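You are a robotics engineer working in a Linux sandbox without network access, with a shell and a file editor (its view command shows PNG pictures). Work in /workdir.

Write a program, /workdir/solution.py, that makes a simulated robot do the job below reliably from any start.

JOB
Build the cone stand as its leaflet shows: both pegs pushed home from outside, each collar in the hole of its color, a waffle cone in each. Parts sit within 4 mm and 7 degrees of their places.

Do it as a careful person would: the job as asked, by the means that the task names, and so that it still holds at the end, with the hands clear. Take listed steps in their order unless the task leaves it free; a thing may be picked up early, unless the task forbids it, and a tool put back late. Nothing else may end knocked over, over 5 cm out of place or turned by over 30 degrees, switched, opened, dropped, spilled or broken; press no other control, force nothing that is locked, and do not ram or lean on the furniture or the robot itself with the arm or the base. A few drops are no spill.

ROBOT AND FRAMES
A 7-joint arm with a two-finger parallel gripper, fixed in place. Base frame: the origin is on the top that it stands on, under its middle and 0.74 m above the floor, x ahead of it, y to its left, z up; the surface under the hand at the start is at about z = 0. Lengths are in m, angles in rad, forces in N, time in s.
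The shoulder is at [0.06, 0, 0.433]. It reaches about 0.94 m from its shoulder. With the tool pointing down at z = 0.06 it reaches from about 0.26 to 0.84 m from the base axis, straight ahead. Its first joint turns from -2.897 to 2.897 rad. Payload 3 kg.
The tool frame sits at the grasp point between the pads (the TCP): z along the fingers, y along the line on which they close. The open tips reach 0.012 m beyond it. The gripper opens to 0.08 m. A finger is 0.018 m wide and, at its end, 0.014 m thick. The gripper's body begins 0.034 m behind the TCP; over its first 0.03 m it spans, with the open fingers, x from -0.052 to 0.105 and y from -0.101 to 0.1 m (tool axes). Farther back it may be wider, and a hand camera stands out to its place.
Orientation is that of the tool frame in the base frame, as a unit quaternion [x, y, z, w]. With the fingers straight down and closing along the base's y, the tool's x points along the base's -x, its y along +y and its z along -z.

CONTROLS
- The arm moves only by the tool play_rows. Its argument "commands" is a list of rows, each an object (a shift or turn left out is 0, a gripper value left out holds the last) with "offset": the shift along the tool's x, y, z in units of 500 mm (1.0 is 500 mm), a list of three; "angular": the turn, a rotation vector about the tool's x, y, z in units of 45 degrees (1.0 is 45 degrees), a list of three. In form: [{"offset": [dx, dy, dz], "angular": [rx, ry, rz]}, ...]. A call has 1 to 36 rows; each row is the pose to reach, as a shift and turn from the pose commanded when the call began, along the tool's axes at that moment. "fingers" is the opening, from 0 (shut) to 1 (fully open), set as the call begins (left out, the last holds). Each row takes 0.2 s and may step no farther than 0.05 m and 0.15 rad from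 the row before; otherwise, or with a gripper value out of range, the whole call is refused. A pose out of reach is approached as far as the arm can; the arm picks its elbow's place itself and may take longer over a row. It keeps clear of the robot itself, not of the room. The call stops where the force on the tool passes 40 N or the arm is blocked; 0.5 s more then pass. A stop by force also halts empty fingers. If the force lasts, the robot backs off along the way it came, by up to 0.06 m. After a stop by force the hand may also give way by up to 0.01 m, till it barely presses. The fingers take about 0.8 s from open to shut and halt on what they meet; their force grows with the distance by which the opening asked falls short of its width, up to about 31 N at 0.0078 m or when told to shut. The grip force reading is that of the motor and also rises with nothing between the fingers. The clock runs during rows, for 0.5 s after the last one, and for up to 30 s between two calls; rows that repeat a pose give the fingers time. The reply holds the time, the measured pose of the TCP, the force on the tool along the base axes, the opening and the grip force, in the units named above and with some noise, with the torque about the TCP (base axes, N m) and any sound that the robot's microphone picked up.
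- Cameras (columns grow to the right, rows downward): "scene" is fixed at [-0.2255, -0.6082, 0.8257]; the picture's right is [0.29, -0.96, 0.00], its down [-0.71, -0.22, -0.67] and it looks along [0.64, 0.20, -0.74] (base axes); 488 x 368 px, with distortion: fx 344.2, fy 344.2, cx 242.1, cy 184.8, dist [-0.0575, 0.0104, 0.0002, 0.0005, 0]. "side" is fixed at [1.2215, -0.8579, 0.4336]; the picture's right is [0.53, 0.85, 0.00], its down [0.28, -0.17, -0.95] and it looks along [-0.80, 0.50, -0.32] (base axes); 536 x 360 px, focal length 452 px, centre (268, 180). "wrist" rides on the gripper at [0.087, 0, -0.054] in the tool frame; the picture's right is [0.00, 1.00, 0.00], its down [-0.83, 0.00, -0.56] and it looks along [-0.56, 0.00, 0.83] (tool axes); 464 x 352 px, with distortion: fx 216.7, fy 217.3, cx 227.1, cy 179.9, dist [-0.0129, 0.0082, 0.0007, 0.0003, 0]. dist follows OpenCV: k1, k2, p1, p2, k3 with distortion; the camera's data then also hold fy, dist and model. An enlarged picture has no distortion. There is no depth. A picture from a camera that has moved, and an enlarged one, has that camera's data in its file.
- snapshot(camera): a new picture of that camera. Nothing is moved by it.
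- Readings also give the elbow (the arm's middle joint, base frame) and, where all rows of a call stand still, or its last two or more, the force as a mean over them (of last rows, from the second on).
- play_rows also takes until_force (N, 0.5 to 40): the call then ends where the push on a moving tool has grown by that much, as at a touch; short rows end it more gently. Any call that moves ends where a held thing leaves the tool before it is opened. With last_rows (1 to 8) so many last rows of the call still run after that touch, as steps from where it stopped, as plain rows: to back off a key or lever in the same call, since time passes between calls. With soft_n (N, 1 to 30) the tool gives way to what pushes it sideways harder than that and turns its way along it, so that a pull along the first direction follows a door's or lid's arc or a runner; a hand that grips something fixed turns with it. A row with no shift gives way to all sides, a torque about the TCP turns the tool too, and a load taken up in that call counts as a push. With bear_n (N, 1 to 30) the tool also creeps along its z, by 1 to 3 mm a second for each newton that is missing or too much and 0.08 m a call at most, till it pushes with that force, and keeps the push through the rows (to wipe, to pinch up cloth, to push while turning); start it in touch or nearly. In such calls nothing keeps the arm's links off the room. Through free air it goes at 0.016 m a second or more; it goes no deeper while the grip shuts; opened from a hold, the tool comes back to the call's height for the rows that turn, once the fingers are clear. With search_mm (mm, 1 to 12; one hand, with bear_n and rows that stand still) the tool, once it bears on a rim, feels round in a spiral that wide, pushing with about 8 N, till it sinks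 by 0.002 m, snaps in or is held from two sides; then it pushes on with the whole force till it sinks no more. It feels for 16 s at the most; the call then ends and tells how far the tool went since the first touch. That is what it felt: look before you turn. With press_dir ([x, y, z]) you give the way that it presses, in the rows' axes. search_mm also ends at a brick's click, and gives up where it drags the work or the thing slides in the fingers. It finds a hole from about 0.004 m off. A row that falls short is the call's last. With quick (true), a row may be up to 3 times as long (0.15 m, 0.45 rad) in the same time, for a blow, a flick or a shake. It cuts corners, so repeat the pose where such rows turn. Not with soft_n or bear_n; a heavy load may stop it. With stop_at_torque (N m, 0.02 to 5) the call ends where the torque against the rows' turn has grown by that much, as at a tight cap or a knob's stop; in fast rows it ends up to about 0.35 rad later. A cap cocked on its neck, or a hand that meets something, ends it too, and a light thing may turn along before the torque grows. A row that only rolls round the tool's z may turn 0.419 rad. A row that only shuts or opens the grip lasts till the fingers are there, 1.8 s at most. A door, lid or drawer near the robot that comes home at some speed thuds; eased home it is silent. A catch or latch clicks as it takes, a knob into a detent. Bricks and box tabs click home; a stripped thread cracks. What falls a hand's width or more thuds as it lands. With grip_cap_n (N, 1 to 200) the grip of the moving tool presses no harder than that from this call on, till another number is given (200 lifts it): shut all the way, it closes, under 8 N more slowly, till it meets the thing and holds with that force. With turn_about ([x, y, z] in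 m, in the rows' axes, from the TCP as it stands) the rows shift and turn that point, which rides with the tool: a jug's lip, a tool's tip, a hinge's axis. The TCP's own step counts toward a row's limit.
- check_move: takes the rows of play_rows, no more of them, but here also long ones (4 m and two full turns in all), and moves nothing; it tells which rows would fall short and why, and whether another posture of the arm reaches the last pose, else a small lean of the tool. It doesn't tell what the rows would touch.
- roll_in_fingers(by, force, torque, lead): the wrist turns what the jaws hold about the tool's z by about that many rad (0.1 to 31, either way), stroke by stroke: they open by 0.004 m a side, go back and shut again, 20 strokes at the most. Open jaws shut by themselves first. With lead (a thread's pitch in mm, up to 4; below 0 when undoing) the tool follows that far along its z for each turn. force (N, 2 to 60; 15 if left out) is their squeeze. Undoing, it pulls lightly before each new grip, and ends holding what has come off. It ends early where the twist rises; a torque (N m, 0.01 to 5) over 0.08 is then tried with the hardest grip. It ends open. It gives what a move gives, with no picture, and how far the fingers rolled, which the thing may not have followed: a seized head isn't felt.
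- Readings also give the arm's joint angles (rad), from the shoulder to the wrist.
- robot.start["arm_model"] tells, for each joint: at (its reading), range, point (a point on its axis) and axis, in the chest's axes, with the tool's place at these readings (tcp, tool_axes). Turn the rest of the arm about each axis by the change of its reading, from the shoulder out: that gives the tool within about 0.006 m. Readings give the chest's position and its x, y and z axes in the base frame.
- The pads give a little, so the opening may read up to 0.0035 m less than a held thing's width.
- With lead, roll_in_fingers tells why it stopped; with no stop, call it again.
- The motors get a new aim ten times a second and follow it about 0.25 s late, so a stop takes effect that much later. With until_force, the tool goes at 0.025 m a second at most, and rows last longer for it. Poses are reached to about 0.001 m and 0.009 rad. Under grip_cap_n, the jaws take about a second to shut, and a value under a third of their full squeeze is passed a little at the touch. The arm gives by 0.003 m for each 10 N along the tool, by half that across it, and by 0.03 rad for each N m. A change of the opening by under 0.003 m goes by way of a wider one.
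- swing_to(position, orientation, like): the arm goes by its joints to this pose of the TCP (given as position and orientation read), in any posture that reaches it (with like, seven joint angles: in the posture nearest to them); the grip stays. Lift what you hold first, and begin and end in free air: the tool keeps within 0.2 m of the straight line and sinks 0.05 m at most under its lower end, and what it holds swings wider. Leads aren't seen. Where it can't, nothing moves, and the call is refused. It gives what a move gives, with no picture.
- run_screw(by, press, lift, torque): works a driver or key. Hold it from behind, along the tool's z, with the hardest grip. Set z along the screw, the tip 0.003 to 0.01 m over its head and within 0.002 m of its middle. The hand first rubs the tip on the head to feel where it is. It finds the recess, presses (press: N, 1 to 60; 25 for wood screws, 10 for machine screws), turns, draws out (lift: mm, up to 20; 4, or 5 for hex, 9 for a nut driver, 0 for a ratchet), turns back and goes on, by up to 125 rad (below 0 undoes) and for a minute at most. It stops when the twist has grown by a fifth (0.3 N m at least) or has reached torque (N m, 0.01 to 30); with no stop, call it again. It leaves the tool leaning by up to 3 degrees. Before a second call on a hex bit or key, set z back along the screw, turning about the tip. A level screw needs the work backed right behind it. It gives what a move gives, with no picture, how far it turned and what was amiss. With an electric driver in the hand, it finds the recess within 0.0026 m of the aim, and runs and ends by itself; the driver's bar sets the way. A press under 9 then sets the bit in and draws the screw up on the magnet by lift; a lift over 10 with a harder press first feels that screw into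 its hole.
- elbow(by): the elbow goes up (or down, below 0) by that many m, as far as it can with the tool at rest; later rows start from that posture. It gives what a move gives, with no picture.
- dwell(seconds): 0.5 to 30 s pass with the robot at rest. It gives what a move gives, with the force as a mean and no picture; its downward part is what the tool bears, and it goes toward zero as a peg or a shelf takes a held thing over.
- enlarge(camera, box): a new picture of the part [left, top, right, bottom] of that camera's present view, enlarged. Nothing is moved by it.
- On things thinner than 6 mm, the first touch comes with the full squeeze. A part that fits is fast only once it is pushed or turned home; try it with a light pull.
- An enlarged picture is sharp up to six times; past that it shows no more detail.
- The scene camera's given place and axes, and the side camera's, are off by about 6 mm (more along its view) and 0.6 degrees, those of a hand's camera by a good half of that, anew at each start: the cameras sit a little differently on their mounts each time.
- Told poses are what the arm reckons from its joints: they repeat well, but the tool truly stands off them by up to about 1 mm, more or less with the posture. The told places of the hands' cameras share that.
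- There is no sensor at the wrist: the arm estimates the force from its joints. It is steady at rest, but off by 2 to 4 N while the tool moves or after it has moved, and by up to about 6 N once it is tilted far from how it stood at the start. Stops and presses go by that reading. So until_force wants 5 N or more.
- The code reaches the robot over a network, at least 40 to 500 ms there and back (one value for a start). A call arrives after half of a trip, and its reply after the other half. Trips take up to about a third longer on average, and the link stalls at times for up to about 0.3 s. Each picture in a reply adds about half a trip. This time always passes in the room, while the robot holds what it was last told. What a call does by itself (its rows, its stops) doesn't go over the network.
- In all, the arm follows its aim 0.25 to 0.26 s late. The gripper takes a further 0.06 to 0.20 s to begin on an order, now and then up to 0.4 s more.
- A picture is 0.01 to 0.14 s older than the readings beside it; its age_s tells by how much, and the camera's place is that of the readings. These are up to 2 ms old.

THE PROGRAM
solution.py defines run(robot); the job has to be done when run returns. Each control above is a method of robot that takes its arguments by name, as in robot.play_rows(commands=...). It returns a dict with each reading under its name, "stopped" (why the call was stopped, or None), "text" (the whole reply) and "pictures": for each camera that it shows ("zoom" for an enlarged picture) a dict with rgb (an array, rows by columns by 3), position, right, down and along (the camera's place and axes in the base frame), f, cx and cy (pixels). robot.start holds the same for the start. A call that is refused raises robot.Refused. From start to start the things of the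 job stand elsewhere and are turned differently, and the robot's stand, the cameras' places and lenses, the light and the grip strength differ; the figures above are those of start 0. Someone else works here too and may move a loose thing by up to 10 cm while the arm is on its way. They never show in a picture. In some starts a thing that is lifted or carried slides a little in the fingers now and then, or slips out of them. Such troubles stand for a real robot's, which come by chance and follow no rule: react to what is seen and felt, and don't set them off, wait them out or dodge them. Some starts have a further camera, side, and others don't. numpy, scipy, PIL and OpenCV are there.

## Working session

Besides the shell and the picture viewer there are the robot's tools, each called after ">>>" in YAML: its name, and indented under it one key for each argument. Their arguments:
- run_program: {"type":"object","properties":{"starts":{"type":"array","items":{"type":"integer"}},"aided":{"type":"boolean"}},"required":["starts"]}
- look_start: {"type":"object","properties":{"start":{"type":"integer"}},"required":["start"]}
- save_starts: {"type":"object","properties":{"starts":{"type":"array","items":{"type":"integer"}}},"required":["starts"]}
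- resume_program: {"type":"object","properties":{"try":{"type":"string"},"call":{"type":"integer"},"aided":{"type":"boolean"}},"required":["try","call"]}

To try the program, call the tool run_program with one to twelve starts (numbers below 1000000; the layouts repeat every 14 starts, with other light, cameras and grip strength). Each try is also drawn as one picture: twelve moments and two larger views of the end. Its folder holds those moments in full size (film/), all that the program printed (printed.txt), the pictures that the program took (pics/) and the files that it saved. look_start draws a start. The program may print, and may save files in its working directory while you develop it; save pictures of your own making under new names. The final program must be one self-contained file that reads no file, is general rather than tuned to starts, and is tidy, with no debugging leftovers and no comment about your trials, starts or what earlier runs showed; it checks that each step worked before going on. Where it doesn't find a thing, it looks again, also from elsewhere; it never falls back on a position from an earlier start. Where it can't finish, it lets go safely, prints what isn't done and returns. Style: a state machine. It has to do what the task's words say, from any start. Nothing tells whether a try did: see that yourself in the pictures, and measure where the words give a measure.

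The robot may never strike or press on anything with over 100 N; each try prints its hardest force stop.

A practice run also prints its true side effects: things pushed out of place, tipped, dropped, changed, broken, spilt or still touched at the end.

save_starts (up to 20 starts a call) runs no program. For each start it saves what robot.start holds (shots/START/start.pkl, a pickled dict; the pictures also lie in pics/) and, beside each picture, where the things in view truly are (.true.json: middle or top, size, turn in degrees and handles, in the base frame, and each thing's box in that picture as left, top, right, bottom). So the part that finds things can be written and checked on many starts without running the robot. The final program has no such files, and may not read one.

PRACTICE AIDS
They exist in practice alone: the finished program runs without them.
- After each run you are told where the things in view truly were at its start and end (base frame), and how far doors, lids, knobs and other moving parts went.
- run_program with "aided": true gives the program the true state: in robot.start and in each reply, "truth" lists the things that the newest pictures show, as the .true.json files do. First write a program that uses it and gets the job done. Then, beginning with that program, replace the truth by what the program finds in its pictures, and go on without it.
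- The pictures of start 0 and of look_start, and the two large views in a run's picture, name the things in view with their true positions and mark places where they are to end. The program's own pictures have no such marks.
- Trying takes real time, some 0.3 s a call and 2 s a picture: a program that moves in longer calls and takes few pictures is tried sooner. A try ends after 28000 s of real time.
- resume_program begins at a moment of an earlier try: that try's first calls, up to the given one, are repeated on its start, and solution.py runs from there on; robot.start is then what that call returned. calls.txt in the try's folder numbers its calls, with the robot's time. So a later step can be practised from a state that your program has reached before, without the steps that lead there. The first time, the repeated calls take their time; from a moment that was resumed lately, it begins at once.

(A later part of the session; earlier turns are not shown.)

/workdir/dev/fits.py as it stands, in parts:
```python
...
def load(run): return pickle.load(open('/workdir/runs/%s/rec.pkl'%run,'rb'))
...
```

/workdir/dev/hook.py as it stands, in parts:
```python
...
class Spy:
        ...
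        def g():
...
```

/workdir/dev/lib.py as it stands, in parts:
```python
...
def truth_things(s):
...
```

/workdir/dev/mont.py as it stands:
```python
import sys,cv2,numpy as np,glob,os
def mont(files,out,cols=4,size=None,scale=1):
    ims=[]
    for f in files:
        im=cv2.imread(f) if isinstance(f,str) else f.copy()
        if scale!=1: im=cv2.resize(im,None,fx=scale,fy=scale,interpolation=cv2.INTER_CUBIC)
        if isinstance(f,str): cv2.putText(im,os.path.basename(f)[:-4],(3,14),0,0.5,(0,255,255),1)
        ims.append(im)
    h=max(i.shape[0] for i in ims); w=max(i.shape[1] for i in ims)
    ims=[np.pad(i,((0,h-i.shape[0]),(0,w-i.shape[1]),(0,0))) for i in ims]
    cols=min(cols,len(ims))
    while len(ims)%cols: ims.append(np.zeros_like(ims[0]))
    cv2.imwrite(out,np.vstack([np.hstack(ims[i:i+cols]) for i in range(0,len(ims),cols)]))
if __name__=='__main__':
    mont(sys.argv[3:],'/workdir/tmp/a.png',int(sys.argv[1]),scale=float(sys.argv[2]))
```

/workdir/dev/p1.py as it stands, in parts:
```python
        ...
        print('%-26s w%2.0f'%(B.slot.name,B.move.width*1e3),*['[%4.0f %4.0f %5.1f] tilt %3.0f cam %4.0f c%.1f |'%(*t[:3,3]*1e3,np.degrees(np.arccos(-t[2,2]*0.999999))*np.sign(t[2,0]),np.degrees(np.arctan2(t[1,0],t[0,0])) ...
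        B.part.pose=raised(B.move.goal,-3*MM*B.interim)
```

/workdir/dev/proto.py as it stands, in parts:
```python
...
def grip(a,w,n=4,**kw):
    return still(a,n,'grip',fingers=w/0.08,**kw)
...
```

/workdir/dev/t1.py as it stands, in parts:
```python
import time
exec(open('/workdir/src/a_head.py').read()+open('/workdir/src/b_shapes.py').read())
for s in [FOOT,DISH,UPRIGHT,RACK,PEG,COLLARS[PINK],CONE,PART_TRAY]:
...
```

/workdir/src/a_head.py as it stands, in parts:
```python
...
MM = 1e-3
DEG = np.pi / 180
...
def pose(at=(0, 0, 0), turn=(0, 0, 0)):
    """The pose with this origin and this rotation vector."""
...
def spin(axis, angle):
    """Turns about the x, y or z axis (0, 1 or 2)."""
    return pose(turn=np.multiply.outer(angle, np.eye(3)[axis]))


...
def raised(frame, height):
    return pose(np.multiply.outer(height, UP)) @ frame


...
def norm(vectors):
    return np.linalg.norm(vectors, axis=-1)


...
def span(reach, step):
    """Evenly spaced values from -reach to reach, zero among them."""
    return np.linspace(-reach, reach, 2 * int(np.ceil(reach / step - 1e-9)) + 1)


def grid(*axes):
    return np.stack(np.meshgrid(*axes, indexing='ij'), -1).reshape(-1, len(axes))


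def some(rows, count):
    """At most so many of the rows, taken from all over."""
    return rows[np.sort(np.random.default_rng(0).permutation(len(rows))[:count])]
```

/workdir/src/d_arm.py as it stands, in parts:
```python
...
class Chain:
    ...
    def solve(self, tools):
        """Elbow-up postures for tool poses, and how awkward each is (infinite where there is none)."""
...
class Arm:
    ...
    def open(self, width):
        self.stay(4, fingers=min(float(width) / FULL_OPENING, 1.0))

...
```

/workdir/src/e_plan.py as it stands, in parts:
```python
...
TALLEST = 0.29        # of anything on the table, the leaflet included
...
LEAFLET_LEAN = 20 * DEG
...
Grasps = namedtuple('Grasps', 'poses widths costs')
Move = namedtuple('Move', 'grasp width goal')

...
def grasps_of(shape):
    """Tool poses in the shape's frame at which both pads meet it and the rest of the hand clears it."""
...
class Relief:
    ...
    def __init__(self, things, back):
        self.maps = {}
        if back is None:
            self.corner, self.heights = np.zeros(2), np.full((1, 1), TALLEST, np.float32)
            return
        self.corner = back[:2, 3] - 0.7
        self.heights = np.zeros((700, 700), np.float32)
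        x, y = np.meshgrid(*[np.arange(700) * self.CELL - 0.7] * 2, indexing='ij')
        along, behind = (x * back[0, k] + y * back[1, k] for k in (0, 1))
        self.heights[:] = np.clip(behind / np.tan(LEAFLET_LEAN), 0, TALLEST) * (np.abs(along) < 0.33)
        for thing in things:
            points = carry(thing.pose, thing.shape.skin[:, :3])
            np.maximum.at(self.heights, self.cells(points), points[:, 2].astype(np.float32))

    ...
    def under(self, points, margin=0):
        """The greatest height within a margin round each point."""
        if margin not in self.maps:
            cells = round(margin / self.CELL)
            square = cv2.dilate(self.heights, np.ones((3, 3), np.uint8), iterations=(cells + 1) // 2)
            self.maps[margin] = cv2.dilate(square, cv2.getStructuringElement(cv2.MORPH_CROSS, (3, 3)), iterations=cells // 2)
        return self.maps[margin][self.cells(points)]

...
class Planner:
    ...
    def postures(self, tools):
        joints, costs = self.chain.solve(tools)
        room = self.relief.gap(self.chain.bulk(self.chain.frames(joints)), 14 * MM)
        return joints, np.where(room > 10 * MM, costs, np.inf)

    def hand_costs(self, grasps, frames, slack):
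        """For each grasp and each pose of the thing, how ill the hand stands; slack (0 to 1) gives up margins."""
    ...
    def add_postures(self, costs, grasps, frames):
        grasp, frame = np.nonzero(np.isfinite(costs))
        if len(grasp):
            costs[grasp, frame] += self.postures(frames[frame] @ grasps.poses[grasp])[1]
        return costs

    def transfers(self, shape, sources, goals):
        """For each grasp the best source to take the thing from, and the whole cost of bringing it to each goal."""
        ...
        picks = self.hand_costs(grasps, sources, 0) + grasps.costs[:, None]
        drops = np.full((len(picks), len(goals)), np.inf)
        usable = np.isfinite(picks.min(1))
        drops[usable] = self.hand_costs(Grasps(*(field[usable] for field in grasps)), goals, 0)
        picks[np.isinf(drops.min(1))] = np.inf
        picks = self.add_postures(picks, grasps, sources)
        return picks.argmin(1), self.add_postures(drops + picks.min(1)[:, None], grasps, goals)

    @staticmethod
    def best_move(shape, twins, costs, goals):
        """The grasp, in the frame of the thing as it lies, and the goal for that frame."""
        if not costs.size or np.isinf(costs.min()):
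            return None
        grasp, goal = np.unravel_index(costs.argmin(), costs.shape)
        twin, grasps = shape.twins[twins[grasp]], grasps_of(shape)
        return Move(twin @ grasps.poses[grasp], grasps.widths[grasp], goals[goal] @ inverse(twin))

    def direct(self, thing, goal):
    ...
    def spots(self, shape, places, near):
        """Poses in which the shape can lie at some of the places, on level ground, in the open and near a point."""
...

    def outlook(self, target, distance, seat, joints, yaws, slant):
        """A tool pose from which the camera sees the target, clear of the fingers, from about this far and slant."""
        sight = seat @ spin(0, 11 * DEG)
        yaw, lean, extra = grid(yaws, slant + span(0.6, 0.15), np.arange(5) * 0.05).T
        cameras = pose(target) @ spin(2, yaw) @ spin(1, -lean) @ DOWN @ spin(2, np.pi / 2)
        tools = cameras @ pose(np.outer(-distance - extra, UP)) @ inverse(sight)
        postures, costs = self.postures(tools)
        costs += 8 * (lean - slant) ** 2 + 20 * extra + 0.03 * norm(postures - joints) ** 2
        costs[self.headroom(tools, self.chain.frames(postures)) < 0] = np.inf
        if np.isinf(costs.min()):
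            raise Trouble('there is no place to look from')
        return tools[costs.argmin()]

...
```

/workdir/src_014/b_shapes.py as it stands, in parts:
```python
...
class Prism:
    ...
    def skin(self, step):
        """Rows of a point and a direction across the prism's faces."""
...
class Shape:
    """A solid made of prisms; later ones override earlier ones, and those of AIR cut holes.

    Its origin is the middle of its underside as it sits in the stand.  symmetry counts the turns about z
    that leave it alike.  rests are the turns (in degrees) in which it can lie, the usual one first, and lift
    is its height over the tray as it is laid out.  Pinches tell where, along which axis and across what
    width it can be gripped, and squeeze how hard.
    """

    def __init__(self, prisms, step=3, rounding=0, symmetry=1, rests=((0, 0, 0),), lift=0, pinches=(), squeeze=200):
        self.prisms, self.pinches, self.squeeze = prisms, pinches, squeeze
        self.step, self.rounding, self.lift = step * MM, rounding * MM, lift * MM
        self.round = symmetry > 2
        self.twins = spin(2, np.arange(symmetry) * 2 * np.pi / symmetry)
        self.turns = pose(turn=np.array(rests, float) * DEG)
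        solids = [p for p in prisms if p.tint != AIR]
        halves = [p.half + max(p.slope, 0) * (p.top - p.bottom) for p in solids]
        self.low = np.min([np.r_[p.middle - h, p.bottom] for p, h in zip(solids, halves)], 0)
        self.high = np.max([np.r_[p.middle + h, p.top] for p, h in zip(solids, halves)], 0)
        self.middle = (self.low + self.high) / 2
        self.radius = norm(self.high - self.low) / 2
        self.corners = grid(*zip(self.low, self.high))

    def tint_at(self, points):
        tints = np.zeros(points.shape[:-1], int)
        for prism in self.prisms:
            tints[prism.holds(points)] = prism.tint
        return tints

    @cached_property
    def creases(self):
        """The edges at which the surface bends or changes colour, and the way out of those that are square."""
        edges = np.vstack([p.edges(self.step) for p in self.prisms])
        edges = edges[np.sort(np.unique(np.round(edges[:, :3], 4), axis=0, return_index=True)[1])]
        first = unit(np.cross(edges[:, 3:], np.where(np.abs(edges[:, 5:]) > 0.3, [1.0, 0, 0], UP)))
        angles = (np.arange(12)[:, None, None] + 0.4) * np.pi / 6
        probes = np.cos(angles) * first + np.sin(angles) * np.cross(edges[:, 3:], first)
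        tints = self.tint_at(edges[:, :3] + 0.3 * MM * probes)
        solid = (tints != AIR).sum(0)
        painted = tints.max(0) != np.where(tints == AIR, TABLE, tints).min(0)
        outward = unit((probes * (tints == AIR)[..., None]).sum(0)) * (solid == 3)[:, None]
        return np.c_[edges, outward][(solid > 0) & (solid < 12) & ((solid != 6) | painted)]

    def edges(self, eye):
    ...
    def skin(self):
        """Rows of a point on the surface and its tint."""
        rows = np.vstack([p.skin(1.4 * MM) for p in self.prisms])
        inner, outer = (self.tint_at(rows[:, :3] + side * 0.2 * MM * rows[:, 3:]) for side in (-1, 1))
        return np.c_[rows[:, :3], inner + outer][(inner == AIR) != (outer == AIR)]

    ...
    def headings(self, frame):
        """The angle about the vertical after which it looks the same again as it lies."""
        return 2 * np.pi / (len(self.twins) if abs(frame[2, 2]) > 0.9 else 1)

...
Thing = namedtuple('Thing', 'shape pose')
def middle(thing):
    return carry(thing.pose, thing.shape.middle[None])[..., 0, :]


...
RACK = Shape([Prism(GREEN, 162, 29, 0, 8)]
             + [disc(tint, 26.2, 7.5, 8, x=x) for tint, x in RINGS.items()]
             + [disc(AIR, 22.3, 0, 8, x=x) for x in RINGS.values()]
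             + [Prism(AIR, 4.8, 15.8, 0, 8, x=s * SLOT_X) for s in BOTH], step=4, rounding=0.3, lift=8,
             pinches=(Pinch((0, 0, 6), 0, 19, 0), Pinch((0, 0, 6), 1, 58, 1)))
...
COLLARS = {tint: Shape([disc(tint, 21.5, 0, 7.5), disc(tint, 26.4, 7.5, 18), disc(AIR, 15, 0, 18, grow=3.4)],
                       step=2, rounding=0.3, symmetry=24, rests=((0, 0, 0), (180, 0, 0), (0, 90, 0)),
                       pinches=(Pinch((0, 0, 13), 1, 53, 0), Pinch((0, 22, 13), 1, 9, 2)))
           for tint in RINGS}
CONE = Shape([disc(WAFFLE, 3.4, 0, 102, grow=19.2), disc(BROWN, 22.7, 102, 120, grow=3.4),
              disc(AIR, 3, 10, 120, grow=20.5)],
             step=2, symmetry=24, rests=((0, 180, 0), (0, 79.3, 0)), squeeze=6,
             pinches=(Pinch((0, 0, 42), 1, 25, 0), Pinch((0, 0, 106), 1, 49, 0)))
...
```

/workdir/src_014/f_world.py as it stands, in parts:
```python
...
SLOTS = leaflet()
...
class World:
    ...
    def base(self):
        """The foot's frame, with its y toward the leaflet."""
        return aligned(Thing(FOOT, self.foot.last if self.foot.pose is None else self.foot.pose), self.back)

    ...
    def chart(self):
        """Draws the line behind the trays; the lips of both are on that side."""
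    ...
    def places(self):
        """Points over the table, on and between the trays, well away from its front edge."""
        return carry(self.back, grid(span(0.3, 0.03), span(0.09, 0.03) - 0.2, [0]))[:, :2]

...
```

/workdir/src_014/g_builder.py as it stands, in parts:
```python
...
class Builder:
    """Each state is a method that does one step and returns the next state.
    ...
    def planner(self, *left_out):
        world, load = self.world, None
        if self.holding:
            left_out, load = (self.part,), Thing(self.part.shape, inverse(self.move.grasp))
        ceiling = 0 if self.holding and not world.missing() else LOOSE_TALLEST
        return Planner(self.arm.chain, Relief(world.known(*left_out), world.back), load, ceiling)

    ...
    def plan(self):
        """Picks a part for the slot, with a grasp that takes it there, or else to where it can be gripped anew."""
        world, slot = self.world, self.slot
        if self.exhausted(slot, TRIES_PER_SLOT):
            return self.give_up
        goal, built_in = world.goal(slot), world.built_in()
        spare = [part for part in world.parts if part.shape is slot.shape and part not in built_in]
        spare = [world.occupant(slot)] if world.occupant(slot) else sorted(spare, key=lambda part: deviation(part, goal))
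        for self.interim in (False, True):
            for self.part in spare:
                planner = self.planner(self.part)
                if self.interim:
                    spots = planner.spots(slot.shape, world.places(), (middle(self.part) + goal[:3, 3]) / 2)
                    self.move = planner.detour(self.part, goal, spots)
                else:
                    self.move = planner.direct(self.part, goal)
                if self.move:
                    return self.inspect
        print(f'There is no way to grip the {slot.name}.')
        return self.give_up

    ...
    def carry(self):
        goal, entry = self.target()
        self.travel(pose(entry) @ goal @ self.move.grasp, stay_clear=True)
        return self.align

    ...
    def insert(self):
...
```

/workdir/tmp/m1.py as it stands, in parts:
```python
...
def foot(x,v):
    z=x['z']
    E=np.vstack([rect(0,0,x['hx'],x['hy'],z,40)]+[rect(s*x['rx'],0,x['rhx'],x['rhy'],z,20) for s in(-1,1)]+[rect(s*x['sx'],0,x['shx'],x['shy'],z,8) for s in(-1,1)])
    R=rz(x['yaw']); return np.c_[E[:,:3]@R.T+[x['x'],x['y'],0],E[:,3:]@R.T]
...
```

View /workdir/tmp/a.png

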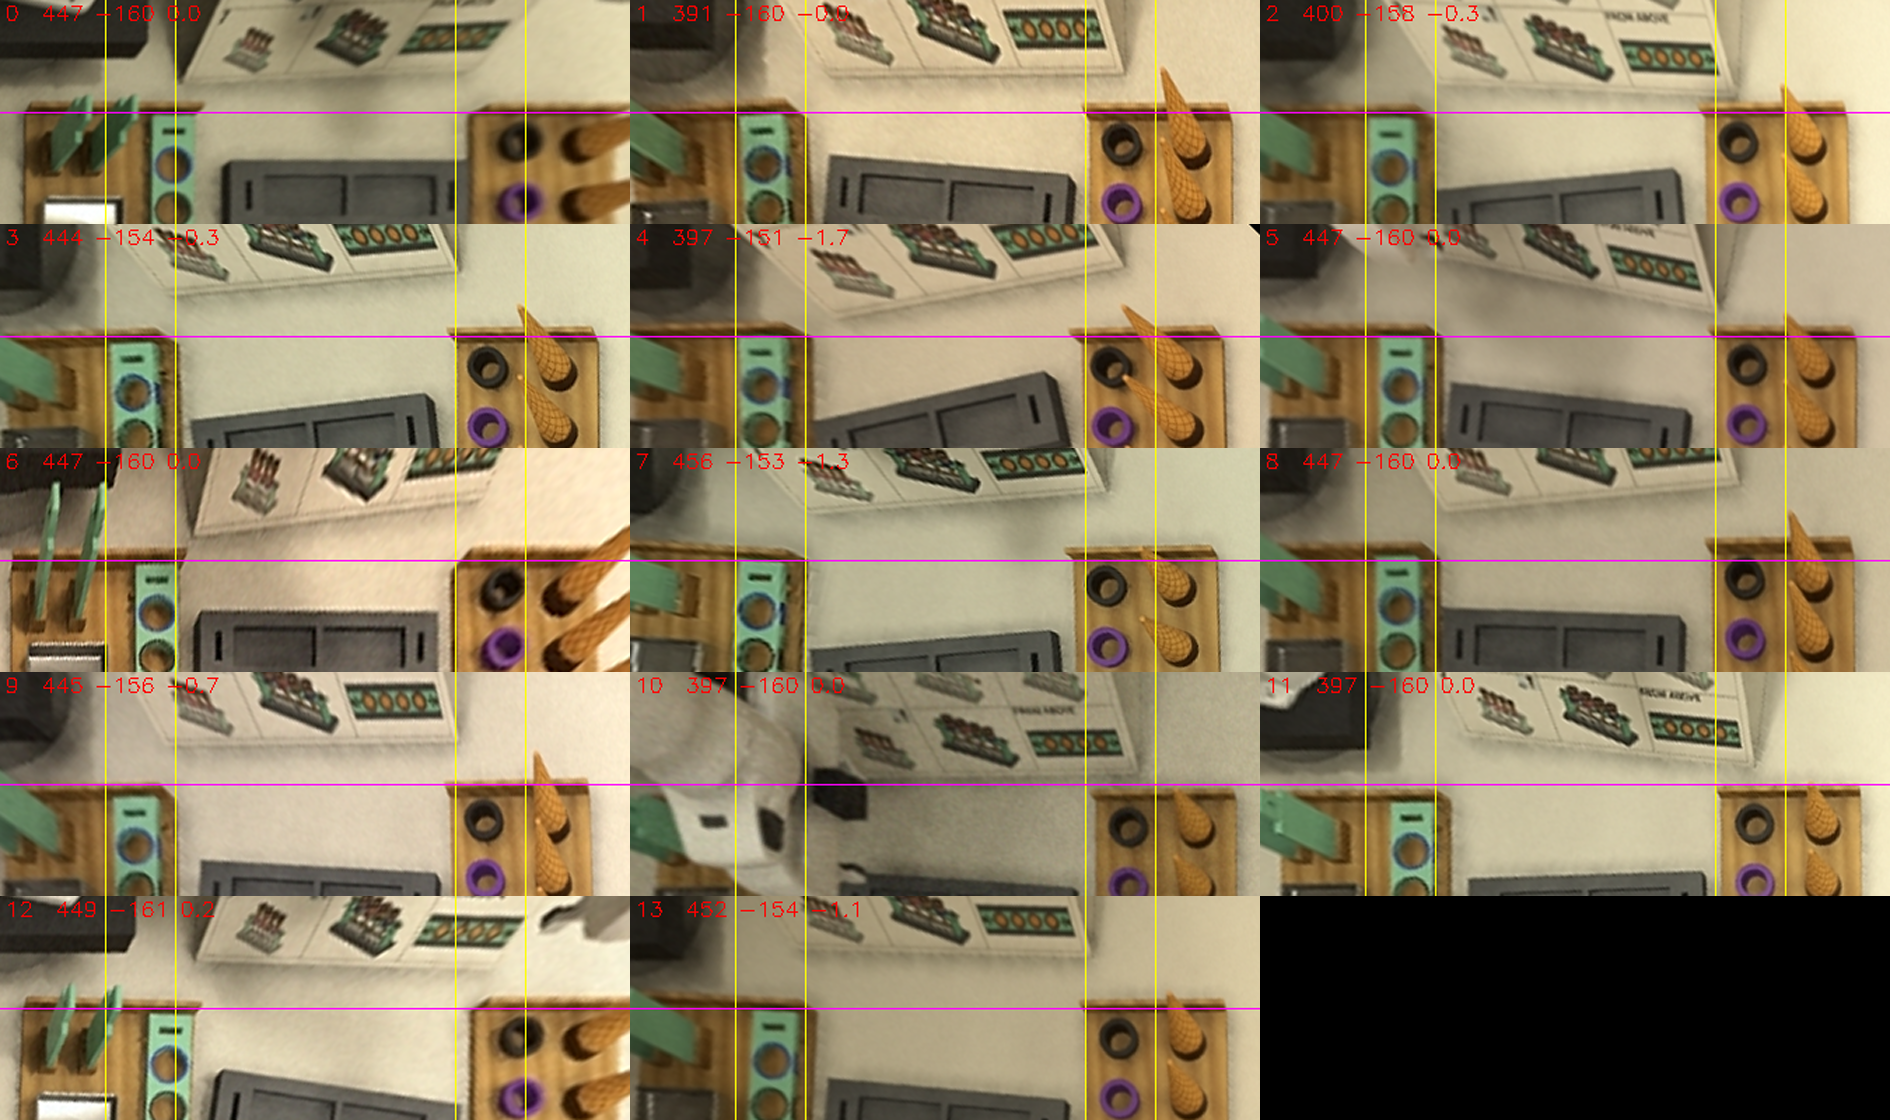

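```bash
cd /workdir && python3 - <<'EOF'
def sub(f,a,b):
    s=open('src/'+f).read(); assert s.count(a)==1,(f,a,s.count(a)); open('src/'+f,'w').write(s.replace(a,b))
sub('e_plan.py',"np.clip(behind / np.tan(LEAFLET_LEAN), 0, TALLEST) * (np.abs(along) < 0.33)","np.clip((behind - 15 * MM) / np.tan(LEAFLET_LEAN), 0, TALLEST) * (np.abs(along) < 0.295)")
EOF
cat > dev/p2.py <<'EOF'
exec(open('/workdir/dev/lib.py').read())
class FR:
    Refused=KeyError
def setup(s):
    R=FR(); R.start=pickle.load(open(f'/workdir/shots/{s}/start.pkl','rb')); B=Builder(R); W=B.world; T=truth_things(s)
    for t in T:
        it=next(i for i in W.items if i.shape is t.shape and i.pose is None); it.pose=t.pose
    rack=[t for t in T if t.shape is RACK][0]; W.trays[0].pose=raised(rack.pose@spin(2,-np.pi/2)@pose((-0.080,0.0055,0)),-0.018)
    C=[t.pose[:3,3] for t in T if t.shape in COLLARS.values()]; K=[t.pose[:3,3] for t in T if t.shape is CONE]
    d=C[-1]-C[0]; W.trays[1].pose=pose(((np.mean(C,0)+np.mean(K,0))/2+(0.001,0.004,0))*(1,1,0),(0,0,np.arctan2(d[1],d[0])-np.pi/2))
    W.chart(); return B,W
if __name__=='__main__':
  for s in eval(sys.argv[1]):
    B,W=setup(s)
    for slot,p in list(zip(SLOTS,W.parts))[:11]: p.pose=W.base()@slot.place
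    print('start',s,'foot',W.foot.pose[:2,3]*1e3)
    goal=W.goal(SLOTS[11]); G=grasps_of(CONE)
    for part in W.parts[11:]:
        P=B.planner(part); spots=P.spots(CONE,W.places(),(middle(part)+goal[:3,3])/2)
        src=part.pose@CONE.twins
        h=P.hand_costs(G,src,0); n1=np.isfinite(h).any(1).sum(); h=P.add_postures(h,G,src)
        tilts=sorted({(int(G.widths[g]*1e3),round(np.degrees(np.arccos(-(part.pose@G.poses[g])[2,2]))*np.sign((part.pose@G.poses[g])[2,0]))) for g in np.nonzero(np.isfinite(h).any(1))[0]})
        frames=(spots[:,None]@CONE.twins).reshape(-1,4,4)
        on=P.transfers(CONE,goal@CONE.twins,frames)[1].reshape(-1,len(spots),24).min((0,2))
        tw,c=P.transfers(CONE,src,raised(frames,3*MM)); c=c.reshape(-1,len(spots),24).min((0,2))
        print(' cone',middle(part)[:2]*1e3,'picks',n1,np.isfinite(h).any(1).sum(),[t for t in tilts if abs(t[1])>40],'spots',len(spots))
    for sp,a,b in zip(spots,c,on):
        if sp[2,2]>-0.5 and (np.isfinite(a) or np.isfinite(b)): print('   ',middle(Thing(CONE,sp))[:2]*1e3,'mouth to %.0f'%np.degrees(np.arctan2(sp[1,2],sp[0,2])),'put %.1f onward %.1f'%(a,b))
EOF
python3 dev/p2.py '[3,10]'
```

```text
start 3 foot [ 461. -310.]
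 cone [ 800. -463.] picks 58 24 [(25, -55), (25, -50), (25, -45), (25, 45), (25, 50), (25, 55)] spots 57
 cone [ 800. -379.] picks 40 40 [(25, -55), (25, -50), (25, -45), (25, 45), (25, 50), (25, 55)] spots 58
 cone [ 801. -295.] picks 32 32 [(25, -55), (25, -50), (25, -45), (25, 45), (25, 50), (25, 55)] spots 63
 cone [ 802. -211.] picks 58 0 [] spots 59
    [ 562.57 -444.55] mouth to 0 put inf onward 9.7
    [ 172.87 -382.61] mouth to 150 put inf onward 7.6
    [ 172.87 -382.61] mouth to 180 put inf onward 6.9
    [ 172.87 -382.61] mouth to -150 put inf onward 6.6
    [ 562.57 -444.55] mouth to -150 put inf onward 6.7
    [ 442.72 -413.95] mouth to -150 put inf onward 7.7
    [ 203.47 -262.76] mouth to -150 put inf onward 6.7
    [ 592.57 -444.7 ] mouth to -120 put inf onward 6.6
    [ 172.87 -382.61] mouth to -120 put inf onward 6.4
    [ 712.86 -385.29] mouth to -120 put inf onward 7.7
    [ 472.57 -444.1 ] mouth to -120 put inf onward 6.5
    [ 352.57 -443.5 ] mouth to -120 put inf onward 6.5
    [ 173.32 -292.61] mouth to -90 put inf onward 6.4
    [ 142.72 -412.46] mouth to -90 put inf onward 6.4
    [ 472.57 -444.1 ] mouth to -90 put inf onward 6.5
    [ 442.57 -443.95] mouth to -60 put inf onward 6.5
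    [ 442.57 -443.95] mouth to -30 put inf onward 6.4
start 10 foot [ 408. -335.]
 cone [ 748. -467.] picks 58 58 [(25, -55), (25, -50), (25, -45), (25, 45), (25, 50), (25, 55)] spots 51
 cone [ 748. -383.] picks 40 40 [(25, -55), (25, -50), (25, -45), (25, 45), (25, 50), (25, 55)] spots 45
 cone [ 748. -299.] picks 40 40 [(25, -55), (25, -50), (25, -45), (25, 45), (25, 50), (25, 55)] spots 56
 cone [ 748. -215.] picks 58 0 [] spots 51
    [ 127.18 -390.47] mouth to 150 put inf onward 7.5
    [ 127.18 -390.47] mouth to 180 put inf onward 6.8
    [ 127.18 -390.47] mouth to -150 put inf onward 6.5
    [ 457.23 -450.2 ] mouth to -150 put inf onward 6.7
    [ 667.23 -450.03] mouth to -150 put inf onward 6.6
    [ 337.23 -450.3 ] mouth to -150 put inf onward 6.6
    [ 157.09 -270.45] mouth to -150 put inf onward 6.6
    [ 127.18 -390.47] mouth to -120 put inf onward 6.4
    [ 667.18 -390.03] mouth to -120 put inf onward 6.9
    [ 337.23 -450.3 ] mouth to -120 put inf onward 6.5
    [ 127.11 -300.47] mouth to -90 put inf onward 6.4
    [  97.21 -420.5 ] mouth to -90 put inf onward 6.3
    [ 277.23 -450.35] mouth to -90 put inf onward 6.4
    [ 397.23 -450.25] mouth to -60 put inf onward 6.4
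    [ 277.23 -450.35] mouth to -60 put inf onward 6.3
    [ 457.23 -450.2 ] mouth to -30 put inf onward 7.3
    [ 337.23 -450.3 ] mouth to -30 put inf onward 6.4
```

```bash
cd /workdir && python3 - <<'EOF'
def sub(f,a,b):
    s=open('src/'+f).read(); assert s.count(a)==1,(f,a,s.count(a)); open('src/'+f,'w').write(s.replace(a,b))
sub('b_shapes.py','''    that leave it alike.  rests are the turns (in degrees) in which it can lie, the usual one first, and lift
    is its height over the tray as it is laid out.  Pinches tell where, along which axis and across what
    width it can be gripped, and squeeze how hard.
    """

    def __init__(self, prisms, step=3, rounding=0, symmetry=1, rests=((0, 0, 0),), lift=0, pinches=(), squeeze=200):
''','''    that leave it alike.  rests are the turns (in degrees) in which it can lie, the usual one first, releases
    those in which it is let go to lie so, and lift is its height over the tray as it is laid out.  Pinches
    tell where, along which axis and across what width it can be gripped, and squeeze how hard.
    """

    def __init__(self, prisms, step=3, rounding=0, symmetry=1, rests=((0, 0, 0),), releases=None, lift=0,
                 pinches=(), squeeze=200):
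''')
sub('b_shapes.py',"        self.turns = pose(turn=np.array(rests, float) * DEG)\n","        self.turns = pose(turn=np.array([rests, releases or rests], float) * DEG)\n")
sub('b_shapes.py','''    @cached_property
    def rests(self):
        """The poses in which it can lie with its middle over the origin."""
        middles = carry(self.turns, self.middle[None])[:, 0]
        lowest = carry(self.turns, self.skin[:, :3])[..., 2].min(1)
        return pose(-np.c_[middles[:, :2], lowest]) @ self.turns
''','''    def grounded(self, turns):
        """The poses with these turns in which it touches the ground, with its middle over the origin."""
        lowest = carry(turns, self.skin[:, :3])[..., 2].min(1)
        return pose(-np.c_[carry(turns, self.middle[None])[:, 0, :2], lowest]) @ turns

    @cached_property
    def rests(self):
        return self.grounded(self.turns[0])

    @cached_property
    def releases(self):
        return raised(self.grounded(self.turns[1]), 2 * MM)
''')
sub('b_shapes.py',"rests=((0, 180, 0), (0, 79.3, 0)), squeeze=6,","rests=((0, 180, 0), (0, 79.3, 0)), releases=((0, 180, 0), (0, 94, 0)), squeeze=6,")
sub('e_plan.py',"Move = namedtuple('Move', 'grasp width goal')","Move = namedtuple('Move', 'grasp width goal rest')  # the part is let go at the goal and comes to lie at rest")
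s=open('src/e_plan.py').read()
a=s.index('    @staticmethod\n    def best_move'); b=s.index('    def outlook(')
s=s[:a]+'''    def best_move(self, thing, goals, rests, extra_costs=0):
        """The cheapest move to one of the goals, if there is any; its poses are for the thing's frame as it lies."""
        shape, grasps = thing.shape, grasps_of(thing.shape)
        twins, costs = self.transfers(shape, thing.pose @ shape.twins, goals)
        costs = costs + extra_costs
        if not np.isfinite(costs).any():
            return None
        grasp, goal = np.unravel_index(costs.argmin(), costs.shape)
        twin = shape.twins[twins[grasp]]
        return Move(twin @ grasps.poses[grasp], grasps.widths[grasp], goals[goal] @ twin.T, rests[goal] @ twin.T)

    def direct(self, thing, goal):
        goals = goal @ thing.shape.twins
        return self.best_move(thing, goals, goals)

    def detour(self, thing, goal, releases, rests):
        """A move to one of the rests, from which a new grasp can take the thing on to the goal."""
        twins = thing.shape.twins
        if not len(rests):
            return None
        onward = self.transfers(thing.shape, goal @ twins, rests)[1].min(0).reshape(-1, len(twins)).min(1)
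        onward = np.repeat(onward, len(twins))
        usable = np.isfinite(onward)
        return self.best_move(thing, releases[usable], rests[usable], onward[usable]) if usable.any() else None

    def put(self, move, goals, rests):
        """The move with the best of the goals for a thing that is already held, if any will do."""
        if not len(goals):
            return None
        grasps = Grasps(move.grasp[None], np.array([move.width]), np.zeros(1))
        costs = self.add_postures(self.hand_costs(grasps, goals, 1), grasps, goals)[0]
        return move._replace(goal=goals[costs.argmin()], rest=rests[costs.argmin()]) if np.isfinite(costs).any() else None

    def spots(self, shape, places, near):
        """Poses to let the shape go in and to have it lie in at some of the places: on level ground, in the open, near a point."""
        places = np.c_[places, self.relief.under(places)]
        merits = norm(places - near) + 3 * self.relief.under(places, 0.11)
        places = pose(places[np.argsort(merits)])
        points, spots = some(shape.points, 200), [np.empty((2, 0, 4, 4))]
        for release, rest in zip(shape.releases, shape.rests):
            for turn in spin(2, np.arange(0, shape.headings(rest) - 1e-6, 30 * DEG)):
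                ground = carry(places @ turn @ rest, points)
                level = self.relief.under(ground, 14 * MM).max(1) - self.relief.under(ground).min(1) < 2 * MM
                while level.any():
                    spots.append(places[level.argmax()] @ turn @ np.array([[release], [rest]]) @ shape.twins)
                    level &= norm((places - places[level.argmax()])[:, :2, 3]) > 0.11
        return np.concatenate(spots, 1)

'''+s[b:]
open('src/e_plan.py','w').write(s)
sub('g_builder.py',"self.move = planner.detour(self.part, goal, spots)","self.move = planner.detour(self.part, goal, *spots)")
EOF
sed -i 's/B.part.pose=raised(B.move.goal,-3\*MM\*B.interim)/B.part.pose=B.move.rest/' dev/p1.py
python3 dev/p1.py 'range(14)' | grep -v "dish\|upright\|rack\|peg" | cut -c1-140 > tmp/p1.txt; grep "start\|FAIL\|incomplete\| w 9" tmp/p1.txt | tr '\n' ' '; echo; grep -A12 "start 3\|start 10\|start 7" tmp/p1.txt | cut -c1-6,12-200
```

```text
--- start 0 --- start 1 --- start 2 --- start 3 black collar               w 9 [ 708 -232  35.0] tilt   0 cam  180 c0.0 | [ 494 -329 131.5] tilt   0 cam -174 c0.0 | 1.0s FAIL cone in the purple collar --- start 4 --- start 5 --- start 6 --- start 7 purple collar              w 9 [ 710 -278  31.5] tilt  -0 cam  165 c0.0 | [ 371 -317 128.0] tilt  -0 cam -177 c0.0 | 0.4s FAIL cone in the pink collar --- start 8 --- start 9 --- start 10 FAIL cone in the purple collar --- start 11 FAIL cone in the purple collar --- start 12 --- start 13 FAIL cone in the black collar 
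--- st
purplear              w53 [ 708 -293  35.0] tilt   5 cam -135 c0.0 | [ 370 -320 131.5] tilt   5 cam  171 c0.0 | 0.5s
pink c                w53 [ 704 -461  34.8] tilt -10 cam  150 c0.1 | [ 428 -312 131.3] tilt -10 cam  156 c0.0 | 0.9s
black r               w 9 [ 708 -232  35.0] tilt   0 cam  180 c0.0 | [ 494 -329 131.5] tilt   0 cam -174 c0.0 | 1.0s
blue c                w53 [ 706 -378  31.5] tilt  -0 cam -165 c0.0 | [ 553 -300 128.0] tilt  -0 cam -159 c0.0 | 1.1s
There  way to grip the cone in the purple collar.
FAIL cn the purple collar
--- st
purplear              w53 [ 654 -299  31.5] tilt  -0 cam -165 c0.0 | [ 317 -316 128.0] tilt  -0 cam  176 c0.0 | 0.8s
pink c                w53 [ 654 -467  31.5] tilt  -0 cam  180 c0.0 | [ 378 -304 128.0] tilt  -0 cam  176 c0.0 | 1.1s
black r               w53 [ 652 -217  34.6] tilt  15 cam   45 c0.2 | [ 441 -293 131.1] tilt  15 cam  161 c0.0 | 0.9s
blue c                w53 [ 654 -383  31.5] tilt  -0 cam -165 c0.0 | [ 499 -280 128.0] tilt  -0 cam -169 c0.0 | 0.8s
cone i purple collar  w25 [ 745 -299  90.8] tilt -45 cam -180 c0.1 | [ 528 -444  36.3] tilt  41 cam -180 c0.1 | 3.8s
--
--- st
purplear              w 9 [ 710 -278  31.5] tilt  -0 cam  165 c0.0 | [ 371 -317 128.0] tilt  -0 cam -177 c0.0 | 0.4s
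pink c                w53 [ 702 -466  34.8] tilt -10 cam  150 c0.1 | [ 432 -335 131.3] tilt -10 cam  153 c0.0 | 0.6s
black r               w53 [ 705 -216  34.8] tilt  10 cam  135 c0.0 | [ 498 -333 131.3] tilt  10 cam  168 c0.0 | 0.4s
blue c                w53 [ 704 -383  31.5] tilt  -0 cam -165 c0.0 | [ 558 -329 128.0] tilt  -0 cam -162 c0.0 | 0.5s
cone i purple collar  w25 [ 793 -467  91.4] tilt -55 cam -180 c2.6 | [ 201 -407  48.4] tilt  31 cam -180 c0.2 | 5.7s
cone i purple collar  w49 [ 128 -407  39.1] tilt  44 cam    0 c0.6 | [ 374 -344 156.0] tilt -35 cam  -72 c0.2 | 0.4s
There  way to grip the cone in the pink collar.
FAIL cn the pink collar
--- st
purplear              w53 [ 704 -299  35.0] tilt  -0 cam -135 c0.0 | [ 353 -302 131.5] tilt  -0 cam  177 c0.0 | 1.0s
pink c                w53 [ 702 -466  34.8] tilt -10 cam  150 c0.1 | [ 413 -304 131.3] tilt -10 cam  147 c0.0 | 1.2s
black r               w53 [ 705 -216  34.8] tilt  10 cam  135 c0.0 | [ 479 -309 131.3] tilt  10 cam  177 c0.0 | 0.7s
--
--- st0
purplear              w53 [ 654 -299  31.5] tilt  -0 cam  165 c0.0 | [ 315 -327 128.0] tilt  -0 cam  175 c0.0 | 1.1s
pink c                w53 [ 654 -467  31.5] tilt  -0 cam  180 c0.0 | [ 377 -332 128.0] tilt  -0 cam  175 c0.0 | 1.3s
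black r               w53 [ 655 -216  34.8] tilt  10 cam  135 c0.0 | [ 441 -338 131.3] tilt  10 cam  160 c0.0 | 0.9s
blue c                w53 [ 654 -383  31.5] tilt  -0 cam -165 c0.0 | [ 501 -343 128.0] tilt  -0 cam -170 c0.0 | 1.0s
There  way to grip the cone in the purple collar.
FAIL cn the purple collar
--- st1
purplear              w53 [ 653 -299  35.0] tilt  -5 cam  165 c0.0 | [ 322 -335 131.5] tilt  -5 cam  151 c0.0 | 1.0s
pink c                w53 [ 654 -467  31.5] tilt  -0 cam  180 c0.0 | [ 385 -335 128.0] tilt  -0 cam -179 c0.0 | 1.3s
black r               w53 [ 655 -216  34.8] tilt  10 cam  135 c0.0 | [ 449 -334 131.3] tilt  10 cam  166 c0.0 | 1.1s
blue c                w53 [ 654 -383  31.5] tilt  -0 cam -165 c0.0 | [ 509 -332 128.0] tilt  -0 cam -164 c0.0 | 0.9s
There  way to grip the cone in the purple collar.
```

```bash
cd /workdir && cat > dev/p3.py <<'EOF'
import sys; __name__='x'; exec(open('/workdir/dev/p2.py').read())
for s in eval(sys.argv[1]):
    B,W=setup(s)
    for slot,p in list(zip(SLOTS,W.parts))[:11]: p.pose=W.base()@slot.place
    print('start',s,'foot',W.foot.pose[:2,3]*1e3)
    goal=W.goal(SLOTS[11]); G=grasps_of(CONE); part=W.parts[12]
    P=B.planner(part); rel,rest=P.spots(CONE,W.places(),(middle(part)+goal[:3,3])/2)
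    src=part.pose@CONE.twins; h=P.add_postures(P.hand_costs(G,src,0),G,src); ok=np.isfinite(h).any(1); g=Grasps(*(f[ok] for f in G))
    on=P.transfers(CONE,goal@CONE.twins,rest)[1].min(0).reshape(-1,24).min(1)
    for k in range(len(on)):
        fr=rel[24*k:24*k+24]
        if fr[0,2,2]<-0.5: continue
        c=P.hand_costs(g,fr,0); gi,fi=np.nonzero(np.isfinite(c)); txt=''
        if len(gi):
            tools=fr[fi]@g.poses[gi]; q,cq=P.chain.solve(tools); c2=P.postures(tools)[1]; b=np.argmin(cq)
            txt='ik %d bulk %d'%(np.isfinite(cq).sum(),np.isfinite(c2).sum())+' q %s'%q[b]
        print('  ',np.round(middle(Thing(CONE,fr[0]))[:2]*1e3),'mouth %4.0f'%np.degrees(np.arctan2(fr[0,1,2],fr[0,0,2])),'onward %.1f hand %d'%(on[k],len(gi)),txt)
EOF
python3 dev/p3.py '[10]'
```

```text
start 10 foot [ 408. -335.]
   [ 127. -390.] mouth    0 onward inf hand 36 ik 36 bulk 36 q [-1.83  0.66  0.17  2.4   1.31  0.63  0.18]
   [ 457. -450.] mouth    0 onward inf hand 0 
   [ 667. -360.] mouth    0 onward inf hand 0 
   [ 337. -450.] mouth    0 onward inf hand 0 
   [ 127. -390.] mouth   30 onward inf hand 36 ik 36 bulk 36 q [-1.72  0.7   0.08  2.26  0.77  0.8   0.26]
   [ 667. -390.] mouth   30 onward inf hand 0 
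   [ 367. -450.] mouth   30 onward inf hand 36 ik 36 bulk 36 q [-1.29  0.83  0.19  2.    0.84  0.55  0.69]
   [ 127. -390.] mouth   60 onward inf hand 36 ik 36 bulk 36 q [-1.58  0.75  0.03  2.11  0.4   0.96  0.19]
   [ 637. -360.] mouth   60 onward inf hand 0 
   [ 127. -360.] mouth   90 onward inf hand 36 ik 36 bulk 36 q [-1.43  0.74  0.    2.13  0.11  0.98  0.05]
   [ 637. -360.] mouth   90 onward inf hand 0 
   [ 127. -390.] mouth  120 onward inf hand 36 ik 36 bulk 36 q [-1.33  0.7  -0.01  2.19 -0.2   0.79 -0.11]
   [ 667. -360.] mouth  120 onward inf hand 14 ik 0 bulk 0 q [-0.66  1.53  0.13  0.5   0.11  1.66  0.41]
   [ 127. -390.] mouth  150 onward 7.5 hand 0 
   [ 427. -450.] mouth  150 onward inf hand 0 
   [ 667. -360.] mouth  150 onward inf hand 0 
   [ 307. -450.] mouth  150 onward inf hand 36 ik 36 bulk 36 q [-0.96  0.91 -0.02  1.75 -0.25  0.99 -0.26]
   [ 127. -390.] mouth  180 onward 6.8 hand 20 ik 20 bulk 0 q [-1.09  0.64 -0.15  2.38 -0.94  0.52 -0.3 ]
   [ 457. -450.] mouth  180 onward inf hand 0 
   [ 667. -360.] mouth  180 onward inf hand 0 
   [ 337. -450.] mouth  180 onward inf hand 0 
   [ 127. -390.] mouth -150 onward 6.5 hand 20 ik 20 bulk 0 q [-0.95  0.65 -0.2   2.43 -1.54  0.59 -0.11]
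   [ 457. -450.] mouth -150 onward 6.7 hand 0 
   [ 667. -360.] mouth -150 onward inf hand 0 
   [ 337. -450.] mouth -150 onward 6.6 hand 0 
   [ 157. -270.] mouth -150 onward 6.6 hand 0 
   [ 127. -390.] mouth -120 onward 6.4 hand 0 
   [ 667. -360.] mouth -120 onward inf hand 0 
   [ 337. -450.] mouth -120 onward 6.5 hand 0 
   [ 127. -360.] mouth  -90 onward 6.4 hand 28 ik 0 bulk 0 q [-0.93  1.14 -0.21  2.71  0.2  -1.31 -2.64]
   [ 637. -360.] mouth  -90 onward inf hand 0 
   [ 277. -450.] mouth  -90 onward 6.4 hand 0 
   [ 127. -360.] mouth  -60 onward 6.9 hand 22 ik 0 bulk 0 q [-2.48  1.29  0.55  2.76 -0.18 -1.07  1.92]
   [ 637. -360.] mouth  -60 onward inf hand 0 
   [ 397. -450.] mouth  -60 onward 6.4 hand 0 
   [ 277. -450.] mouth  -60 onward 6.3 hand 0 
   [ 127. -390.] mouth  -30 onward inf hand 36 ik 36 bulk 36 q [-1.88  0.64  0.24  2.48  2.02  0.57 -0.05]
   [ 457. -450.] mouth  -30 onward 7.3 hand 0 
   [ 667. -360.] mouth  -30 onward inf hand 0 
   [ 337. -450.] mouth  -30 onward 6.4 hand 0 
```

```bash
cd /workdir && python3 - <<'EOF'
def sub(f,a,b):
    s=open('src/'+f).read(); assert s.count(a)==1,(f,a,s.count(a)); open('src/'+f,'w').write(s.replace(a,b))
s=open('src/e_plan.py').read()
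a=s.index('    def detour('); b=s.index('    def put(')
s=s[:a]+'''    def detour(self, thing, goal, releases, rests):
        """A move to one of the rests from which a new grasp can take the thing on to the goal.

        Failing that, a move that turns it onto another side at a rest where it is easy to grip.
        """
        shape, count = thing.shape, len(thing.shape.twins)
        if not len(rests):
            return None
        onward = self.transfers(shape, goal @ shape.twins, rests)[1].min(0).reshape(-1, count).min(1)
        move = self.best_move(thing, releases, rests, np.repeat(onward, count))
        if move is None:
            grasps = grasps_of(shape)
            onward = (self.hand_costs(grasps, rests, 0) + grasps.costs[:, None]).min(0).reshape(-1, count).min(1)
            onward[np.abs(rests[::count, 2, 2] - thing.pose[2, 2]) < 0.5] = np.inf
            move = self.best_move(thing, releases, rests, np.repeat(onward, count))
        return move

'''+s[b:]
open('src/e_plan.py','w').write(s)
sub('e_plan.py','''    def best_move(self, thing, goals, rests, extra_costs=0):
        """The cheapest move to one of the goals, if there is any; its poses are for the thing's frame as it lies."""
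        shape, grasps = thing.shape, grasps_of(thing.shape)
        twins, costs = self.transfers(shape, thing.pose @ shape.twins, goals)
        costs = costs + extra_costs
''','''    def best_move(self, thing, goals, rests, onward):
        """The cheapest move to one of the goals, counting onward costs; its poses suit the thing's frame as it lies."""
        shape, grasps, usable = thing.shape, grasps_of(thing.shape), np.isfinite(onward)
        goals, rests = goals[usable], rests[usable]
        if not usable.any():
            return None
        twins, costs = self.transfers(shape, thing.pose @ shape.twins, goals)
        costs += onward[usable]
''')
sub('e_plan.py',"return self.best_move(thing, goals, goals)","return self.best_move(thing, goals, goals, np.zeros(len(goals)))")
sub('e_plan.py',"shape.headings(rest) - 1e-6, 30 * DEG","shape.headings(rest) - 1e-6, 20 * DEG")
sub('e_plan.py',"[:, :2, 3]) > 0.11","[:, :2, 3]) > 0.07")
sub('f_world.py',"grid(span(0.3, 0.03), span(0.09, 0.03) - 0.2, [0])","grid(span(0.38, 0.02), span(0.1, 0.02) - 0.185, [0])")
EOF
time python3 dev/p1.py 'range(14)' | grep -v "dish\|upright\|rack\|peg" | cut -c1-140 > tmp/p1.txt; grep "start\|FAIL\|incomplete\| w 9" tmp/p1.txt | tr '\n' ' '; echo; awk '/start/{printf "\n%s:",$3} /^cone/{printf " %s",$6}' tmp/p1.txt; echo;  grep -A16 "start 3\|start 10" tmp/p1.txt | grep "^cone" | cut -c13-200
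```

```text
--- start 0 --- start 1 --- start 2 --- start 3 black collar               w 9 [ 708 -232  35.0] tilt   0 cam  180 c0.0 | [ 494 -329 131.5] tilt   0 cam -174 c0.0 | 0.5s --- start 4 --- start 5 --- start 6 --- start 7 purple collar              w 9 [ 710 -278  31.5] tilt  -0 cam  165 c0.0 | [ 371 -317 128.0] tilt  -0 cam -177 c0.0 | 0.7s --- start 8 --- start 9 --- start 10 --- start 11 --- start 12 --- start 13 

0: w25 w49 w25 w49 w25 w49 w25 w49
1: w25 w49 w25 w49 w25 w49 w25 w49
2: w25 w49 w25 w49 w25 w49 w25 w49
3: w25 w49 w25 w49 w25 w49 w25 w49
4: w25 w49 w25 w49 w25 w49 w25 w49
5: w25 w49 w25 w49 w25 w49 w25 w49
6: w25 w49 w25 w49 w25 w49 w25 w49
7: w25 w49 w25 w49 w25 w49 w25 w49
8: w25 w49 w25 w49 w25 w49 w25 w49
9: w25 w49 w25 w49 w25 w49 w25 w49
10: w25 w49 w25 w49 w25 w49 w25 w49
11: w25 w49 w25 w49 w25 w49 w25 w49
12: w25 w49 w25 w49 w25 w49 w25 w49
13: w25 w49 w25 w49 w25 w49 w25 w49
purple collar  w25 [ 799 -295  89.3] tilt -50 cam -180 c0.1 | [ 162 -417  44.9] tilt  36 cam -180 c0.2 | 7.3s
purple collar  w49 [  92 -417  39.1] tilt  44 cam    0 c0.5 | [ 370 -324 156.0] tilt -35 cam  -69 c0.2 | 1.0s
pink collar    w25 [ 798 -378  91.1] tilt -40 cam  165 c0.0 | [ 104 -377  46.1] tilt  46 cam -180 c0.3 | 8.4s
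pink collar    w49 [  32 -377  39.1] tilt  44 cam    0 c0.4 | [ 434 -316 156.0] tilt -35 cam  -39 c0.2 | 0.7s
black collar   w25 [ 802 -211  88.0] tilt -45 cam -165 c0.2 | [ 161 -417  43.3] tilt  41 cam  180 c0.2 | 8.7s
black collar   w49 [  92 -417  39.1] tilt  44 cam   -0 c0.5 | [ 496 -310 156.0] tilt -35 cam  -39 c0.2 | 0.5s
blue collar    w25 [ 797 -461  92.6] tilt -40 cam  150 c0.9 | [ 145 -417  47.5] tilt  46 cam -180 c0.3 | 8.4s
blue collar    w49 [  72 -417  39.1] tilt  44 cam    0 c0.4 | [ 557 -303 156.0] tilt -35 cam  -39 c0.2 | 0.4s
purple collar  w25 [ 745 -299  90.8] tilt -45 cam -180 c0.1 | [  17 -386  46.3] tilt  41 cam    0 c0.4 | 5.1s
purple collar  w49 [  88 -386  39.1] tilt  44 cam -180 c0.4 | [ 317 -331 156.0] tilt -35 cam  -65 c0.2 | 0.4s
pink collar    w25 [ 748 -383  88.0] tilt -45 cam  165 c0.1 | [  19 -386  43.3] tilt  41 cam    0 c0.4 | 6.1s
pink collar    w49 [  88 -386  39.1] tilt  44 cam -180 c0.4 | [ 380 -336 156.0] tilt -35 cam  -50 c0.2 | 0.6s
black collar   w25 [ 748 -215  88.0] tilt -45 cam -105 c0.2 | [  19 -386  43.3] tilt  41 cam    0 c0.4 | 7.4s
black collar   w49 [  88 -386  39.1] tilt  44 cam  180 c0.4 | [ 442 -341 156.0] tilt -35 cam  -50 c0.2 | 0.9s
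blue collar    w25 [ 748 -467  88.0] tilt -45 cam  165 c0.1 | [  19 -386  43.3] tilt  41 cam    0 c0.4 | 8.4s
blue collar    w49 [  88 -386  39.1] tilt  44 cam -180 c0.4 | [ 504 -347 156.0] tilt -35 cam  -50 c0.2 | 0.6s
real	8m12.011s
user	6m10.930s
sys	0m11.298s
```

```bash
cd /workdir && python3 - <<'EOF'
import json,numpy as np,cv2,sys
sys.path.insert(0,'dev')
from mont import mont
ims=[]
for s in range(14):
    cam='scene'
    j=json.load(open(f'shots/{s}/pics/000_{cam}.json')); im=cv2.imread(f'shots/{s}/pics/000_{cam}.png')
    Rm=np.array([j['right'],j['down'],j['along']])
    def pr(P):
        L=(np.array(P)-j['position'])@Rm.T; L=L[L[:,2]>0.05]
        return (L[:,:2]/L[:,2:]*j['f']+(j['cx'],j['cy'])).astype(np.int32)
    for x,c in ((-0.3,(0,255,255)),(-0.6,(255,0,255))):
        cv2.polylines(im,[pr([[x,y,-0.74] for y in np.linspace(-1.5,0.5,20)])],False,c,1)
    cv2.polylines(im,[pr([[x,-0.8,-0.74] for x in np.linspace(-1,1.5,20)])],False,(255,255,0),1)
    cv2.putText(im,str(s),(3,14),0,0.5,(0,0,255),1); ims.append(cv2.resize(im,(380,286)))
mont(ims,'tmp/a.png',5)
EOF
```

```text
(no output)
```

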